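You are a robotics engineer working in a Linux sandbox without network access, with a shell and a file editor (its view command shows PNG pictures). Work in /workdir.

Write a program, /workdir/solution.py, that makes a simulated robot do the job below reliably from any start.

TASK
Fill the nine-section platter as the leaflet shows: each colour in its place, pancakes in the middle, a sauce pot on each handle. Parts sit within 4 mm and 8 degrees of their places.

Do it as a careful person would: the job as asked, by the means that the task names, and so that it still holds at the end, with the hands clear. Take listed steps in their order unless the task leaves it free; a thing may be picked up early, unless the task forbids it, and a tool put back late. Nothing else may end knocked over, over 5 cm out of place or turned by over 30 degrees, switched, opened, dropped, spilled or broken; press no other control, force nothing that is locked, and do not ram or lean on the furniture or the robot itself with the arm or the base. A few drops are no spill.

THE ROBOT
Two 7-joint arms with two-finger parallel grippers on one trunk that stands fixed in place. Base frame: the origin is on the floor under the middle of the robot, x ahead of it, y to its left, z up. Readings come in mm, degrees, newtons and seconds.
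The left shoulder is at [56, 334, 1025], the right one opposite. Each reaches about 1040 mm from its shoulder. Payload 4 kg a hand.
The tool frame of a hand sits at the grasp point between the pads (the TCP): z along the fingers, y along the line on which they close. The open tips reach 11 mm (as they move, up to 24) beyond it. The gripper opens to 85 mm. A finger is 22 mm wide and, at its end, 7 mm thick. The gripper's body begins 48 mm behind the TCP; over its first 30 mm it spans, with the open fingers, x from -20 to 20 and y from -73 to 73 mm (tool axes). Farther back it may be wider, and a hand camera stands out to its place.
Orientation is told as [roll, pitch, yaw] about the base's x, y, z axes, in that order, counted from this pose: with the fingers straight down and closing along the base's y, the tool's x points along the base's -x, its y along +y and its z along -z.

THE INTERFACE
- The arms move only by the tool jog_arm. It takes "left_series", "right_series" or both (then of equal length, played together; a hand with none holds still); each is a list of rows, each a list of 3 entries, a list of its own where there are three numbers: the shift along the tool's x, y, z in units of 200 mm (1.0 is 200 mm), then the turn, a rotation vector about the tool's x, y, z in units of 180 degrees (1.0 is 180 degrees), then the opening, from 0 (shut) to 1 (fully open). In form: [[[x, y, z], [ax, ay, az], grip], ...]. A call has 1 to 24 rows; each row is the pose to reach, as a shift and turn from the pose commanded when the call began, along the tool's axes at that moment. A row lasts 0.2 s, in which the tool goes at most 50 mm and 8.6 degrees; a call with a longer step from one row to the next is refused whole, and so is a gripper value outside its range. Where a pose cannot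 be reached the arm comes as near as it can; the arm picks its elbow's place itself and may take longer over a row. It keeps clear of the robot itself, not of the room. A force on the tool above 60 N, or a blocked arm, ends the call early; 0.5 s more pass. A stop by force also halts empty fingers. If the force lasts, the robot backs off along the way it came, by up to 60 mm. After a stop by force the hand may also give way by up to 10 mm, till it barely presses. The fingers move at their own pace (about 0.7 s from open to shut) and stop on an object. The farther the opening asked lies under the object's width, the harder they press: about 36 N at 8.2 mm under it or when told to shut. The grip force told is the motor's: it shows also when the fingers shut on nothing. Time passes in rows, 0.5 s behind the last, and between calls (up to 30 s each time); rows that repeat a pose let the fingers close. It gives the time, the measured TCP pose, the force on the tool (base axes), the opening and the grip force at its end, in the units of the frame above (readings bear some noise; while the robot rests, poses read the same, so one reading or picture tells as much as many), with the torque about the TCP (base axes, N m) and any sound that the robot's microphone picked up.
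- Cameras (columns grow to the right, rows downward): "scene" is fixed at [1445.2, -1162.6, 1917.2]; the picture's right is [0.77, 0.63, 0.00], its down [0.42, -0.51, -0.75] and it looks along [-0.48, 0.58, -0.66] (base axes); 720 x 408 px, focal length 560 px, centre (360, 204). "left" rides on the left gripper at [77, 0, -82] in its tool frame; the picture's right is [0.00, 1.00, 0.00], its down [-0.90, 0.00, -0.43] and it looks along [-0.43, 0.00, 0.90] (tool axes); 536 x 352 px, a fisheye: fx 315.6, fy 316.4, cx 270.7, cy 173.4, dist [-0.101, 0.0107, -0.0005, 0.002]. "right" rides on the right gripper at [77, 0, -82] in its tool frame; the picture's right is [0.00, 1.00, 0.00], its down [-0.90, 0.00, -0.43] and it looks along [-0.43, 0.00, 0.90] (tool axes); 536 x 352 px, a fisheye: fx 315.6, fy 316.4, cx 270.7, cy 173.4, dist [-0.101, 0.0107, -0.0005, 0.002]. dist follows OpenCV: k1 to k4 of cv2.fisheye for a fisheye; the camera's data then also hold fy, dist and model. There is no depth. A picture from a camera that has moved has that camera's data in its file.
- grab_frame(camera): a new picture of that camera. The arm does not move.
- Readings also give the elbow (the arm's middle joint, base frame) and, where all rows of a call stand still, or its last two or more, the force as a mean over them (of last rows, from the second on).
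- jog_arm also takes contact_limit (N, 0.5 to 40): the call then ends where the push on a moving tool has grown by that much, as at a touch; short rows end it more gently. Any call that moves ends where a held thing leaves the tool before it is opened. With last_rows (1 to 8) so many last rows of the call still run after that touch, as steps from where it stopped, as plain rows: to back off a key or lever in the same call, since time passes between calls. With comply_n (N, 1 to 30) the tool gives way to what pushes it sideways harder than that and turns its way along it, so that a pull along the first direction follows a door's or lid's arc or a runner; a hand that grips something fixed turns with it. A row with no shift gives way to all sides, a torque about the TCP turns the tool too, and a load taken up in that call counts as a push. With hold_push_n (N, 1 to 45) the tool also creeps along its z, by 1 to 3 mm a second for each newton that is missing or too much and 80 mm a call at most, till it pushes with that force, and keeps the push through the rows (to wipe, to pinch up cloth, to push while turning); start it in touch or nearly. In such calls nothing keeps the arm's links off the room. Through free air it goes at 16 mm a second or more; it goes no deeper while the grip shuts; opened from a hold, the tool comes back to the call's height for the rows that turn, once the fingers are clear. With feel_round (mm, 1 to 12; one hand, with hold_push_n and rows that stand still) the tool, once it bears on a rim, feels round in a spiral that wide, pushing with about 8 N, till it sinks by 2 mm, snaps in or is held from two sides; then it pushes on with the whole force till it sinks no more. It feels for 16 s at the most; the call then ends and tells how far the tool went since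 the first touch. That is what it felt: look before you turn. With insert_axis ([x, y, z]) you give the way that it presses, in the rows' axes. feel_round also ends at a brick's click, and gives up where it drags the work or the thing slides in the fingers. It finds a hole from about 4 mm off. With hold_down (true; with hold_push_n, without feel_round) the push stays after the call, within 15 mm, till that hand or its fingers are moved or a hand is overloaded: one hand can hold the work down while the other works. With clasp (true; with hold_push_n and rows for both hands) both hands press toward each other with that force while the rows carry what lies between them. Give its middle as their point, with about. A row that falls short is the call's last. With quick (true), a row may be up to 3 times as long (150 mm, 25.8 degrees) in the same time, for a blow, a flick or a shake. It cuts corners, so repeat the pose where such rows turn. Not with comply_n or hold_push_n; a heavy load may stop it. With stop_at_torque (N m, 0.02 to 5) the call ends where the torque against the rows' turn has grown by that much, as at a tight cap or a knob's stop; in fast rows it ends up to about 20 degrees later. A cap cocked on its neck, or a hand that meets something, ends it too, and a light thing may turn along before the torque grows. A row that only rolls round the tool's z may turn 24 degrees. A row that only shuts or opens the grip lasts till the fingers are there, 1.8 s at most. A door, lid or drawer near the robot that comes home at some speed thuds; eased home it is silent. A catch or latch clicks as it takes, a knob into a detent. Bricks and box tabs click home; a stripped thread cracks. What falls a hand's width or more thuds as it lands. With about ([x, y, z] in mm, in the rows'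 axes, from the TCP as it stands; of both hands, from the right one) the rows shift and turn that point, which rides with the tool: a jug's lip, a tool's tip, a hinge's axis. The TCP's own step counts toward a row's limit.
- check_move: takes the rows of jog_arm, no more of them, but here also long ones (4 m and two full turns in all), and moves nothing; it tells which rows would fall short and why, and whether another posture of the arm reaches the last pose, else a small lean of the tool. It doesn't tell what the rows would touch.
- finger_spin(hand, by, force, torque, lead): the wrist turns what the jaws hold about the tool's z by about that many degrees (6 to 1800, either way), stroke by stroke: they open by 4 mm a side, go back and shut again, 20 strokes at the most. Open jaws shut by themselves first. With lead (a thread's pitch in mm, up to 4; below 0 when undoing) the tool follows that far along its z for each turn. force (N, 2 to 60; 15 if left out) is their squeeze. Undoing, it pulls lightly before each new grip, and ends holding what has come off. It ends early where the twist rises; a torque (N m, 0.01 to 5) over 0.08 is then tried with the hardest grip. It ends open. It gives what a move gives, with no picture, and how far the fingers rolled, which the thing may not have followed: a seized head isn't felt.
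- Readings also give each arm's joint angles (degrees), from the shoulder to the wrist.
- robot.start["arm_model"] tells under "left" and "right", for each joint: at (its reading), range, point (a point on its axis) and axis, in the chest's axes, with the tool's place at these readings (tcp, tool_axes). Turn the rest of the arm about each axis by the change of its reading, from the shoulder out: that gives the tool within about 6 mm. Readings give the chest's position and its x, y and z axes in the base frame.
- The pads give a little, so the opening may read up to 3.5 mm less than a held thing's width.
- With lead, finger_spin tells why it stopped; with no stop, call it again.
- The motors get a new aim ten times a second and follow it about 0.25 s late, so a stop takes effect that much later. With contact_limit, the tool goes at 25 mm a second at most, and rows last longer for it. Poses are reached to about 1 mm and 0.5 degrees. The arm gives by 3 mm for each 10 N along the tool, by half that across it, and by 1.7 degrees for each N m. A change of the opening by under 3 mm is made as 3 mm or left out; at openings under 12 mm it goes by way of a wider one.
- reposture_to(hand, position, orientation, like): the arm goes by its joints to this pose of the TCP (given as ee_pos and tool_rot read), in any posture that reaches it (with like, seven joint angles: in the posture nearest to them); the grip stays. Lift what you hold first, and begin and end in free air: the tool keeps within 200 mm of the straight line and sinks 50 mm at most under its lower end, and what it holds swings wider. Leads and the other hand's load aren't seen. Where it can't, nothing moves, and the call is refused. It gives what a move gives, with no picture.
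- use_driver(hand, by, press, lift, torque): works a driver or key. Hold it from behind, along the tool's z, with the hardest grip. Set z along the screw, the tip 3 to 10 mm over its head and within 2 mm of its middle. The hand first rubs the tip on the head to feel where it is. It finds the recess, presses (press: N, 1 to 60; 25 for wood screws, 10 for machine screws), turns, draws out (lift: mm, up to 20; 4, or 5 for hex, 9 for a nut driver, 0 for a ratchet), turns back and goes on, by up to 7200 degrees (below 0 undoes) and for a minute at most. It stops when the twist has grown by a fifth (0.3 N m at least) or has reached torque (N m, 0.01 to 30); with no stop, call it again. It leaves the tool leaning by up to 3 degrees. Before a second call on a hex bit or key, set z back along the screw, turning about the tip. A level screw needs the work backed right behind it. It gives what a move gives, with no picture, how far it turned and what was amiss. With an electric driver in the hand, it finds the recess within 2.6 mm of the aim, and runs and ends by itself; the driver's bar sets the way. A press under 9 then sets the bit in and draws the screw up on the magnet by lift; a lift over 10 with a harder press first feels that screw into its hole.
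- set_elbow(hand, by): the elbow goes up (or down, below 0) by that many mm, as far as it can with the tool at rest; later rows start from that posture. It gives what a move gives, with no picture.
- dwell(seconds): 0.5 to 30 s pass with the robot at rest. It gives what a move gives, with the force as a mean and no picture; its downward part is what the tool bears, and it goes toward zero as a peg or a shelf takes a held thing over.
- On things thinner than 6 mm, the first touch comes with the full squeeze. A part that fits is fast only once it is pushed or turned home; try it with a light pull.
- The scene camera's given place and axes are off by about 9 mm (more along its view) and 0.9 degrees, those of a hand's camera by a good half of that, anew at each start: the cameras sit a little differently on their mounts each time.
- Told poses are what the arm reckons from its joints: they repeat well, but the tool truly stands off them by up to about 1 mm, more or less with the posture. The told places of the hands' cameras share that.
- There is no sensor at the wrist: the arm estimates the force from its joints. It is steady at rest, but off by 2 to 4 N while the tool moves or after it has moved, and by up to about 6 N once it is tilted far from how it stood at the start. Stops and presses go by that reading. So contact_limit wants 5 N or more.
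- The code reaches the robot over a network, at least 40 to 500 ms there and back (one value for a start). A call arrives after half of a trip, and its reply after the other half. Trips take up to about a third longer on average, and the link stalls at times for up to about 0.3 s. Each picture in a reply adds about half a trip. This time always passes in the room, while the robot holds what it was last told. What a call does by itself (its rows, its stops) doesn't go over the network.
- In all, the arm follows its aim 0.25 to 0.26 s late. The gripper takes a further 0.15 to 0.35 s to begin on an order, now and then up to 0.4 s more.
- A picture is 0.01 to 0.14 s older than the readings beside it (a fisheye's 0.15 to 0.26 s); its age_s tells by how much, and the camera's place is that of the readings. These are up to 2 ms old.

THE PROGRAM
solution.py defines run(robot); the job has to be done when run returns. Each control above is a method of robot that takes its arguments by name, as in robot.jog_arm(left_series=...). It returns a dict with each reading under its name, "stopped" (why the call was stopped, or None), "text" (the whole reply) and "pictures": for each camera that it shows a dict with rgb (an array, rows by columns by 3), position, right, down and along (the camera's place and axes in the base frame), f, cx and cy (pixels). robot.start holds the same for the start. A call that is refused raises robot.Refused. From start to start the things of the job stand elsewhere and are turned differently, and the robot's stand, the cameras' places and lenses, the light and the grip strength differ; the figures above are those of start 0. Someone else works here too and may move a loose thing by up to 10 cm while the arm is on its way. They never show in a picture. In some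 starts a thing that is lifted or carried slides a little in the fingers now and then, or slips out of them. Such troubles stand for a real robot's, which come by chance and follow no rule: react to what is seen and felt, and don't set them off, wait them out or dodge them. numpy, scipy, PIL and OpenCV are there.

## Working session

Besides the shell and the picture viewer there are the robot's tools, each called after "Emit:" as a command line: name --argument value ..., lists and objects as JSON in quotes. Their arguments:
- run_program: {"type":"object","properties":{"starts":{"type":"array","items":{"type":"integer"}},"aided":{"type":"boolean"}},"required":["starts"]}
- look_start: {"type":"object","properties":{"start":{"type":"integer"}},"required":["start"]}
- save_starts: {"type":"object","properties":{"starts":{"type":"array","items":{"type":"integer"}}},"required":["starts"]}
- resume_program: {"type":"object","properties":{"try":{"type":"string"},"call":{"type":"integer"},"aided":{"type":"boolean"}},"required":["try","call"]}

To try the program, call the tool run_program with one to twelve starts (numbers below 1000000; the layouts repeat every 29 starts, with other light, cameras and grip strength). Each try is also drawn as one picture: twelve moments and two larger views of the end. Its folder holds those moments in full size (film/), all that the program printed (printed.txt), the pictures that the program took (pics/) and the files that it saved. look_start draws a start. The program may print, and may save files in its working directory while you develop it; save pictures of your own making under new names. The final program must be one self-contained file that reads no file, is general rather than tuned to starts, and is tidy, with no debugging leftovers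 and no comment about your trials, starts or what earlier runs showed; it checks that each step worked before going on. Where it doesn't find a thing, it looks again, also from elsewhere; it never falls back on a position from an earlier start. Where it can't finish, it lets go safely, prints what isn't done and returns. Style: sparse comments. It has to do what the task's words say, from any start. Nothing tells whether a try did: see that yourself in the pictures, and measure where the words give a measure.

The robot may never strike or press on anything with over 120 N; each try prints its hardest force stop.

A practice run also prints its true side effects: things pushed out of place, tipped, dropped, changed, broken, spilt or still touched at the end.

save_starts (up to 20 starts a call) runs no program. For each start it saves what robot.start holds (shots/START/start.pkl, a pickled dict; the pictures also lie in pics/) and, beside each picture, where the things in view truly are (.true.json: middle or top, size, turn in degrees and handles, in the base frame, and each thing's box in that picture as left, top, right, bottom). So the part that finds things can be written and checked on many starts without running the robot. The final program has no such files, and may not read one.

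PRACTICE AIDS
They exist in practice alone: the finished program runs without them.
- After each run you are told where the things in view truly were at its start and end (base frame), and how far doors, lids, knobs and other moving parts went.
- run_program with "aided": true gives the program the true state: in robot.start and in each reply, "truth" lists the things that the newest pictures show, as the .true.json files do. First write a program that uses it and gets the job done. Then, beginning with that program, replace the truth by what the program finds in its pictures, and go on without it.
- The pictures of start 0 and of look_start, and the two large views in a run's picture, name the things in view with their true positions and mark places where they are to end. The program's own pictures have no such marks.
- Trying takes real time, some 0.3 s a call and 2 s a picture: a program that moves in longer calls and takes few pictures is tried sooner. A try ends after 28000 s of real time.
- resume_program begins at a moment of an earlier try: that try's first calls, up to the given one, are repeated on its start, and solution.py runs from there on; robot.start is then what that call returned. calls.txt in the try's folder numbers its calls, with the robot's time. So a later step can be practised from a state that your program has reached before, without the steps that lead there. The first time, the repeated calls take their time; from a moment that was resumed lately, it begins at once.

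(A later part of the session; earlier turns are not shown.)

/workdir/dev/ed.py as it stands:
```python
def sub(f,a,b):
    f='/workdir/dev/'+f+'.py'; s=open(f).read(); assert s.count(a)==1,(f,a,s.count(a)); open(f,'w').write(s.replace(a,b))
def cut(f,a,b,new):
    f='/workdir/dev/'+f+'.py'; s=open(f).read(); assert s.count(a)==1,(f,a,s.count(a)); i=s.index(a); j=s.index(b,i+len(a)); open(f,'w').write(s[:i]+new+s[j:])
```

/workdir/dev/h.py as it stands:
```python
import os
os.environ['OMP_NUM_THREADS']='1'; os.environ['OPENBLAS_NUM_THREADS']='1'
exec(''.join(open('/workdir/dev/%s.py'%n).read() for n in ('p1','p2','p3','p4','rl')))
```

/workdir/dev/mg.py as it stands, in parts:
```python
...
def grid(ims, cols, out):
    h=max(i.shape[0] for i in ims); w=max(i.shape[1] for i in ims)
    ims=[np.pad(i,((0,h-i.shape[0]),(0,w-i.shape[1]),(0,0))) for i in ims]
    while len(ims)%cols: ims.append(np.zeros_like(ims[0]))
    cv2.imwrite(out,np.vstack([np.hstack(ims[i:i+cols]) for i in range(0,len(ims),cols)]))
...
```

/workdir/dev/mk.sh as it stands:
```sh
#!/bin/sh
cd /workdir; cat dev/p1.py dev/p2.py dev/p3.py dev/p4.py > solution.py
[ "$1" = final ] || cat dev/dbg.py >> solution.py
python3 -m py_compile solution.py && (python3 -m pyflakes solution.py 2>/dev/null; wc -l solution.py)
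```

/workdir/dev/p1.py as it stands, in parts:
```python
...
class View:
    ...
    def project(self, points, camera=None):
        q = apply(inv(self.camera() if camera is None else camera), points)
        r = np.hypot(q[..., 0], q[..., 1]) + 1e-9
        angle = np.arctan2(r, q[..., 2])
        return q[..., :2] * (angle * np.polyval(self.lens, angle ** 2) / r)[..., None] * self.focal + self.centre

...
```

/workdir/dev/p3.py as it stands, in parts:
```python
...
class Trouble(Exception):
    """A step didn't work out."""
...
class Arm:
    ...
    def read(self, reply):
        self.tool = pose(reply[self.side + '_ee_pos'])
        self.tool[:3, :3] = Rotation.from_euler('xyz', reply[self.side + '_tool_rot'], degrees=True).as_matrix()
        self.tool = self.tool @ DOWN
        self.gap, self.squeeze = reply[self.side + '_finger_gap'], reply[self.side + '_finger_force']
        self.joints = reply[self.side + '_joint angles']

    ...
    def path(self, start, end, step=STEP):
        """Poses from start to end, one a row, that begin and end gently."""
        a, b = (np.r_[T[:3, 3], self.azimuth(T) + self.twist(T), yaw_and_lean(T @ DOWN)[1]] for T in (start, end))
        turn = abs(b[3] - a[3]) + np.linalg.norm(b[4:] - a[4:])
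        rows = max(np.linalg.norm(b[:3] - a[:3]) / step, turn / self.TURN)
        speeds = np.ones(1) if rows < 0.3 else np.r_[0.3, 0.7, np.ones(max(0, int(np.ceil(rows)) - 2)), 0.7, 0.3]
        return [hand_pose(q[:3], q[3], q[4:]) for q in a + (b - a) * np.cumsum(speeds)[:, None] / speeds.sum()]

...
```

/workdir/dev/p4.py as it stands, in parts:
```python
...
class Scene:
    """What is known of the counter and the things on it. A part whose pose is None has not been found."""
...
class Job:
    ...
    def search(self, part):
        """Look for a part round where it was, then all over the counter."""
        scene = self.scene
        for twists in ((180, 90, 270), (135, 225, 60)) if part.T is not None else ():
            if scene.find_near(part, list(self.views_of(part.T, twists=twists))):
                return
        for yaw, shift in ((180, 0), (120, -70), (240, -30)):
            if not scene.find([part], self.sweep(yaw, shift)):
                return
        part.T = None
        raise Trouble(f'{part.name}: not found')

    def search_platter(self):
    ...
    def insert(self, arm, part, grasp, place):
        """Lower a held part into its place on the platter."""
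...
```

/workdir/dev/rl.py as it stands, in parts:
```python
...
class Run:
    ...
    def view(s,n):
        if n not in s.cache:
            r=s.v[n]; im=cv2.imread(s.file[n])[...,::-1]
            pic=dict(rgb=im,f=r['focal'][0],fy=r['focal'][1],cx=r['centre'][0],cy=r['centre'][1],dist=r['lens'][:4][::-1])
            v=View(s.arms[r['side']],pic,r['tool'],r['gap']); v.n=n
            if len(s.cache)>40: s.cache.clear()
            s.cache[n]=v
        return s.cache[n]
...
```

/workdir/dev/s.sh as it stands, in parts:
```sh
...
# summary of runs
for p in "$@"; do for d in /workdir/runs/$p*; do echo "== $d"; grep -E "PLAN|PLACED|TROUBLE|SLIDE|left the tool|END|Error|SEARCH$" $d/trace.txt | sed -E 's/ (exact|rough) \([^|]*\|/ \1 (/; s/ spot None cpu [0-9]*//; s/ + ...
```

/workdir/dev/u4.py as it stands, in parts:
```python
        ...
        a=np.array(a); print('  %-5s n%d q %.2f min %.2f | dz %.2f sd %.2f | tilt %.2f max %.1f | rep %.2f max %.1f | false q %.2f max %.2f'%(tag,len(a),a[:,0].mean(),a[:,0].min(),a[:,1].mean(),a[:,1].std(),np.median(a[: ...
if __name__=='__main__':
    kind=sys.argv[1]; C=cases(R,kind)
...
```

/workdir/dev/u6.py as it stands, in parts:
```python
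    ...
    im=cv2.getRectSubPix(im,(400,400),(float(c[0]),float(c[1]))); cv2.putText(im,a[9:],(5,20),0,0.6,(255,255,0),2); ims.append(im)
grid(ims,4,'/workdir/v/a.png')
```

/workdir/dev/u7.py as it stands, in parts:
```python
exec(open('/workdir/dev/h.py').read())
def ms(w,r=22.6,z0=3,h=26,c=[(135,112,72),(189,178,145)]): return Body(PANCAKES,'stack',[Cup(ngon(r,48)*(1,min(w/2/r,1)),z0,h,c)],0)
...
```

```bash
cd /workdir && cat > dev/u8.py <<'E'
# list / replay find_near cases
exec(open('/workdir/dev/h.py').read())
def cases(pats):
    for p in pats:
        R=Run(p)
        for c in R.log.get('near',[]): yield R,c
def scene_of(R,c):
    s=Scene(); s.ground=c['ground']; s.places=c['places']
    for k,T in c['others'].items(): (s.platter if k=='platter' else s.parts[k]).T=T
    s.parts[c['name']].T=c['T']; return s
if __name__=='__main__':
    ims=[]
    for a in sys.argv[1:]:
        r,n=a.split(':'); n=int(n)
        R,c=[(R,c) for R,c in cases([r]) if n in c['ns']][0]
        for k in c['ns'][:3]:
            v=R.view(k); uv=v.project((c['T'][:3,3]*(1,1,0)+(0,0,880))[None])[0]
            im=(255*(v.rgb[...,::-1]/255)**0.75).astype(np.uint8)
            im=cv2.resize(cv2.getRectSubPix(im,(220,220),(float(uv[0]),float(uv[1]))),None,fx=1.2,fy=1.2,interpolation=cv2.INTER_CUBIC)
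            cv2.putText(im,'%s %d'%(c['name'][:8],k),(5,20),0,0.6,(255,255,0),2); ims.append(im)
    grid(ims,6,'/workdir/v/a.png')
E
python3 dev/u8.py 014_start30:101 014_start30:186 014_start30:272 014_start30:358 014_start30:445 014_start30:485; for s in 60 82; do grep -E "INJ|find_near" runs/014_start$s/trace.txt | sed -E 's/ +/ /g' | cut -c1-90 | head -32; done
```

```text
 59 147 INJECTED beef back 64
 74 183 find_near beef True (616.6 -134.6 847.9|-53.2 t0.0)
109 254 INJECTED red cabbage back 52
124 288 find_near red cabbage True (534.1 -30.6 855.1|-140.3 t0.0)
167 380 INJECTED egg yolk back 7
182 414 find_near egg yolk True (564.1 -52.9 867.8|-85.9 t10.7)
211 480 INJECTED cucumber back 101
225 514 find_near cucumber True (600.5 -114.6 849.1|-140.1 t0.0)
251 565 INJECTED mushroom back 68
265 597 find_near mushroom False (569.4 4.0 905.3|78.8 t0.3)
272 616 find_near mushroom False (569.4 4.0 905.3|78.8 t0.3)
324 723 INJECTED red pepper back 84
340 761 find_near red pepper True (625.0 -33.1 888.6|29.4 t0.0)
368 820 INJECTED carrot back 93
380 843 find_near carrot True (561.8 140.0 849.4|129.2 t0.0)
455 990 INJECTED eight-sided dish back 32
466 1009 find_near eight-sided dish True (581.2 38.1 888.9|6.0 t0.0)
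520 1119 INJECTED mustard back 17
533 1146 find_near mustard True (570.0 -40.1 887.9|-0.0 t0.0)
563 1217 find_near mustard True (645.9 -74.7 853.1|-0.0 t0.0)
599 1292 find_near eight-sided dish True (558.4 10.9 855.5|136.3 t0.0)
608 1316 find_near mustard True (644.9 -74.1 849.5|-0.0 t0.0)
639 1385 find_near mustard True (645.0 -74.1 850.0|-0.0 t0.0)
654 1425 find_near mustard True (576.1 -47.0 890.8|0.0 t0.0)
669 1463 find_near mustard True (645.6 -74.2 852.5|-0.0 t0.0)
691 1513 find_near eight-sided dish True (558.5 10.8 855.5|136.2 t0.0)
700 1537 find_near mustard True (645.1 -74.2 850.2|0.0 t0.0)
714 1575 find_near mustard True (644.9 -74.2 850.2|0.0 t0.0)
746 1648 find_near mustard True (645.1 -74.5 849.6|-0.0 t0.0)
761 1688 find_near mustard True (645.0 -74.6 851.7|0.0 t0.0)
782 1738 find_near eight-sided dish True (558.6 11.0 855.6|136.2 t0.0)
791 1763 find_near mustard True (574.7 -47.2 890.5|0.0 t0.0)
 95 243 INJECTED egg yolk back 102
109 278 find_near egg yolk True (606.1 -76.8 862.5|-35.1 t0.0)
149 366 INJECTED red pepper back 20
163 399 find_near red pepper True (556.8 111.4 855.6|78.8 t0.0)
204 490 INJECTED egg white back 81
215 510 find_near egg white True (583.4 109.9 865.1|38.7 t0.0)
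441 968 find_near red pepper True (550.8 110.7 856.1|72.0 t0.0)
667 1427 find_near red pepper True (551.3 110.8 855.8|72.4 t0.0)
820 1715 find_near red pepper True (552.1 110.9 855.9|73.0 t0.0)
933 1933 INJECTED soy back 104
944 1954 find_near soy True (476.9 178.9 850.5|-0.0 t0.0)
972 2023 INJECTED mustard back 90
983 2044 find_near mustard True (588.8 50.6 886.6|0.0 t0.0)
995 2069 find_near mustard True (500.8 71.7 889.5|0.0 t6.9)
1008 2096 find_near mustard True (573.7 27.4 886.0|0.0 t0.0)
1057 2200 find_near mustard True (496.9 58.8 888.5|0.0 t0.0)
1072 2241 find_near mustard True (574.7 36.2 889.8|-0.0 t7.7)
1114 2332 find_near mustard True (503.5 65.1 888.3|-0.0 t0.0)
```

View /workdir/v/a.png

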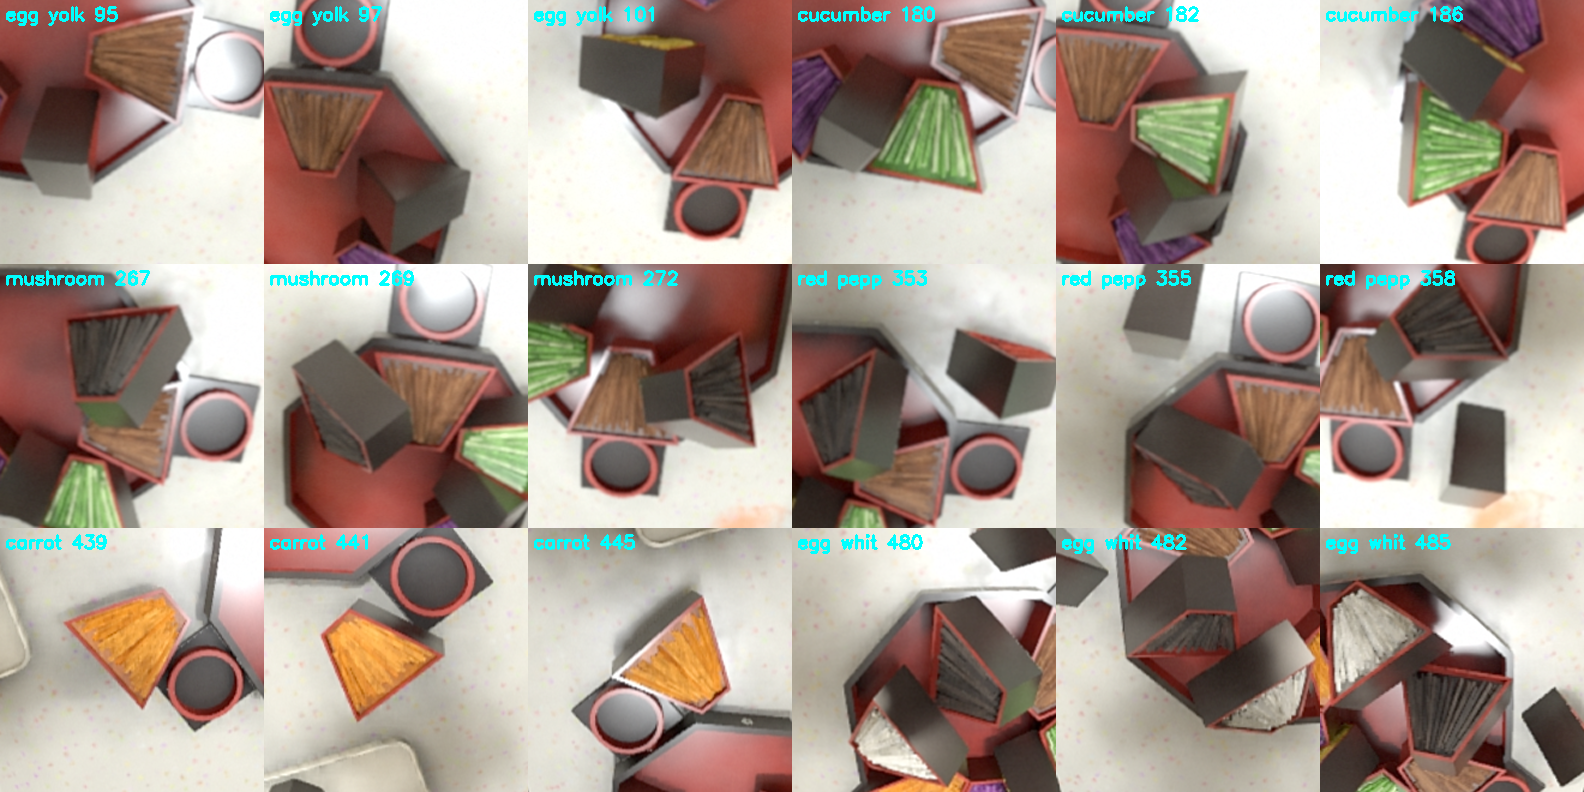

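```bash
cd /workdir && python3 dev/u8.py 014_start60:533 014_start60:563 014_start60:265 014_start82:983 014_start82:215 014_start82:441; f(){ sed -E 's/ +/ /g; s/ j3.*stopped/ stopped/; s/ j3.*//' | cut -c1-${1:-150} | grep -v " look "; }; awk '$1>=533 && $1<=563' runs/014_start60/trace.txt | grep -E "mustard|jog|PLAC" | f 120 | head -24; echo;  awk '$1>=215 && $1<=262' runs/014_start82/trace.txt | grep -E "egg wh|gap 6[0-9]|gap 5|PLA" | f 125 | head -24
```

```text
533 1146 find_near mustard True (570.0 -40.1 887.9|-0.0 t0.0)
533 1146 PLAN mustard right exact (0.0 0.0 38.4|0.0 t0.0) from (570.0 -40.1 887.9|-105.0 t0.0) spot None cpu 56
534 1151 r jog (570.3 -40.3 991.3|-104.8 t0.1) gap 54.2 0.0 F [0.7, 1.1, -0.6]
535 1151 fit mustard OK q0.52 n53 d [-1.2 -2.2 -0.4] [0. 0. 0.] (568.2 -38.4 887.5|-105.0 t0.0)
535 1151 fit mustard FAIL q0.47 n51 d [-1.3 -2. -1. ] [0.1 1. 0. ] (568.4 -38.4 886.9|-105.0 t1.0)
536 1153 r jog (568.4 -38.4 953.7|-104.8 t0.1) gap 54.2 0.0 F [-0.6, 1.4, -0.2]
537 1155 r jog 7.0 (568.5 -38.6 925.8|-105.3 t0.1) gap 54.2 0.0 F [-0.2, 0.4, 0.1]
538 1155 fit mustard FAIL q0.37 n53 d [-1.9 -0.3 -3. ] [ 0. -0. -0.] (568.4 -36.5 884.6|-105.0 t0.0)
538 1155 fit mustard OK q0.53 n48 d [-0.8 0.6 -5. ] [ 1.1 -0.3 -0. ] (569.0 -37.8 882.5|-105.0 t1.2)
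538 1155 TROUBLE mustard: not between the fingers
539 1156 r jog (568.6 -38.6 926.1|-105.3 t0.1) gap 54.2 0.1 F [-0.1, 0.5, -0.1]
540 1159 r jog (568.6 -38.4 959.8|-105.3 t0.1) gap 54.2 0.1 F [-0.5, 0.9, -1.7]
541 1162 r jog (479.4 -269.7 1054.1|168.4 t0.3) gap 54.2 0.0 F [0.5, -0.1, 0.0]
542 1165 r jog (400.3 -479.7 1140.8|90.1 t0.3) gap 54.2 0.1 F [-0.4, 0.7, -1.2]
543 1170 l jog (558.3 10.4 1038.9|147.3 t0.3) gap 85.0 0.0 F [-1.0, 1.8, -0.5]
544 1170 PLAN mustard right exact (0.0 0.0 38.4|0.0 t0.0) from (568.2 -38.6 887.6|-90.1 t0.0) spot None cpu 56
545 1175 l jog (400.3 480.7 1139.3|90.3 t0.0) gap 84.6 0.0 F [0.2, -0.6, 0.3]
547 1179 r jog (488.7 -249.5 1062.4|-175.9 t0.3) gap 54.2 0.1 F [0.6, 1.4, -0.9]
548 1182 r jog (568.6 -38.8 991.3|-90.1 t0.2) gap 54.2 0.1 F [-0.5, 0.3, -0.7]
549 1182 fit mustard FAIL q0.47 n55 d [-1.3 -3.7 -0.4] [-0. -0. 0.] (564.6 -37.4 887.1|-90.1 t0.0)
549 1182 fit mustard OK q0.53 n57 d [-2.1 -4.7 -1. ] [-1.5 0.3 -0. ] (563.6 -36.5 886.5|-90.1 t1.5)
550 1186 r jog (479.7 -268.7 1069.5|175.8 t0.4) gap 54.2 0.1 F [1.1, 1.4, 0.0]
551 1190 r jog (400.3 -480.2 1140.7|89.9 t0.0) gap 54.2 0.0 F [0.3, 1.9, -0.5]
552 1194 l jog (556.4 9.9 1039.5|147.0 t0.2) gap 84.6 0.1 F [-0.8, 0.5, 0.8]

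215 510 find_near egg white True (583.4 109.9 865.1|38.7 t0.0)
215 510 PLAN egg white left exact (0.0 1.2 40.1|90.0 t5.0) from (583.4 109.9 865.1|38.7 t0.0) spot None cpu 23
217 520 l jog (582.4 111.5 969.7|128.7 t4.8) gap 68.9 0.0 F [0.7, 0.3, 2.6]
218 520 fit egg white OK q0.78 n87 d [-4. -7.5 -0.2] [ 0. -0. -0.6] (585.0 101.5 864.9|38.1 t0.0)
219 522 l jog (584.6 102.2 932.7|128.2 t4.7) gap 68.9 0.0 F [1.1, 0.6, 3.3]
220 525 l jog 7.0 (584.5 102.5 904.7|128.2 t4.7) gap 68.9 0.1 F [0.1, -1.0, 2.3]
221 525 fit egg white OK q0.68 n117 d [-0.1 -0.9 -2.6] [-0. -0. 0.] (585.5 100.8 862.3|38.2 t0.0)
221 525 fit egg white OK q0.64 n117 d [-0.8 -0.7 -0.6] [1.2 0.5 0.3] (584.8 100.5 864.3|38.4 t1.3)
222 526 l jog 7.0 (585.2 101.7 902.7|128.2 t5.3) gap 68.9 0.0 F [-0.6, -0.4, 1.8]
223 528 l jog (585.1 101.8 902.7|128.2 t5.3) gap 50.8 0.6 F [-0.7, -0.7, 1.9]
223 528 TROUBLE egg white: the grip missed
224 530 l jog (585.1 101.8 902.8|128.2 t5.3) gap 64.0 0.1 F [-0.3, -0.7, 1.8]
225 532 l jog (585.3 101.9 960.0|128.2 t5.3) gap 64.0 0.0 F [0.4, -0.8, 0.6]
225 532 SEARCH_PLATTER
227 535 PLAN egg white left exact (-0.0 -1.2 40.1|90.0 t5.0) from (585.8 101.1 862.0|38.2 t0.0) spot None cpu 24
228 538 l jog (587.2 100.2 967.3|128.4 t5.1) gap 68.9 0.0 F [0.1, 0.1, 1.2]
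229 538 fit egg white OK q0.77 n89 d [-1. -0.1 0.8] [ 0. -0. 0.1] (585.1 100.3 862.8|38.3 t0.0)
230 540 l jog (585.8 100.2 930.7|128.4 t5.1) gap 68.9 0.1 F [-0.1, 1.4, 1.6]
231 543 l jog 7.0 (585.6 99.5 902.8|128.4 t5.1) gap 68.9 0.1 F [-0.3, 0.5, 1.7]
232 543 fit egg white OK q0.70 n117 d [-0. -0.1 -2.4] [-0.1 -0. 0.1] (585.2 100.2 860.4|38.3 t0.1)
232 543 fit egg white FAIL q0.53 n107 d [-0.4 0.3 -2.5] [2.1 1. 0.2] (584.6 100.3 860.3|38.5 t2.3)
233 545 l jog 7.0 (585.9 99.3 900.8|128.4 t5.1) gap 68.9 0.1 F [0.1, 0.1, 2.0]
234 546 l jog (585.9 99.3 900.8|128.4 t5.1) gap 50.8 0.0 F [0.1, 0.2, 1.9]
234 546 TROUBLE egg white: the grip missed
```

View /workdir/v/a.png

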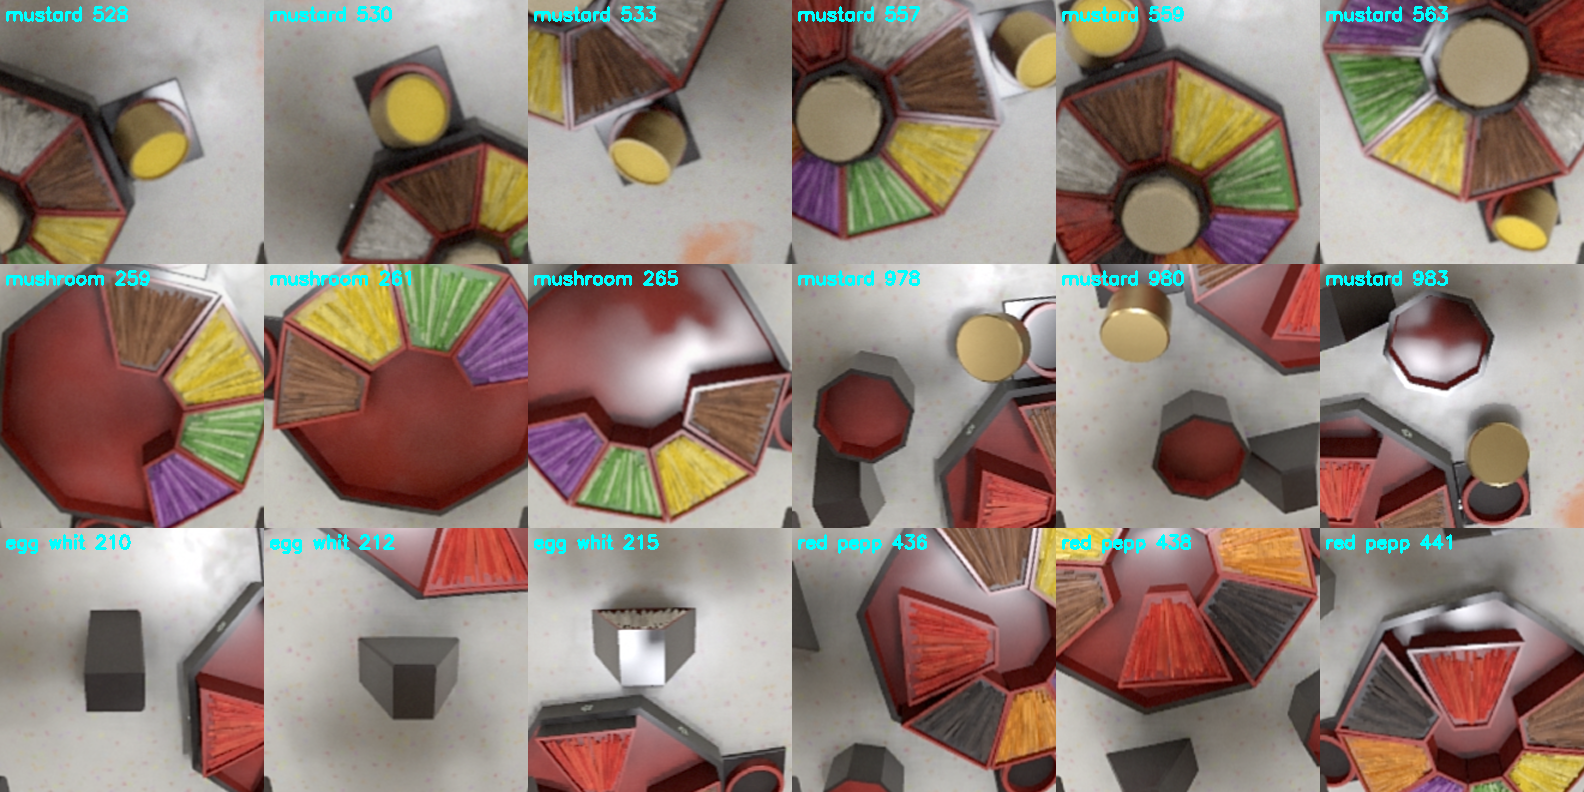

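```bash
cd /workdir && python3 - <<'E'
import sys; sys.path.insert(0,'/workdir/dev')
from ed import *
sub('p4','''        part.T = None
        raise Trouble(f'{part.name}: not found')''','''        part.T = None
        self.tries[part.name] += 4
        raise Trouble(f'{part.name}: not found')''')
E
dev/mk.sh
```

```text
1683 solution.py
```

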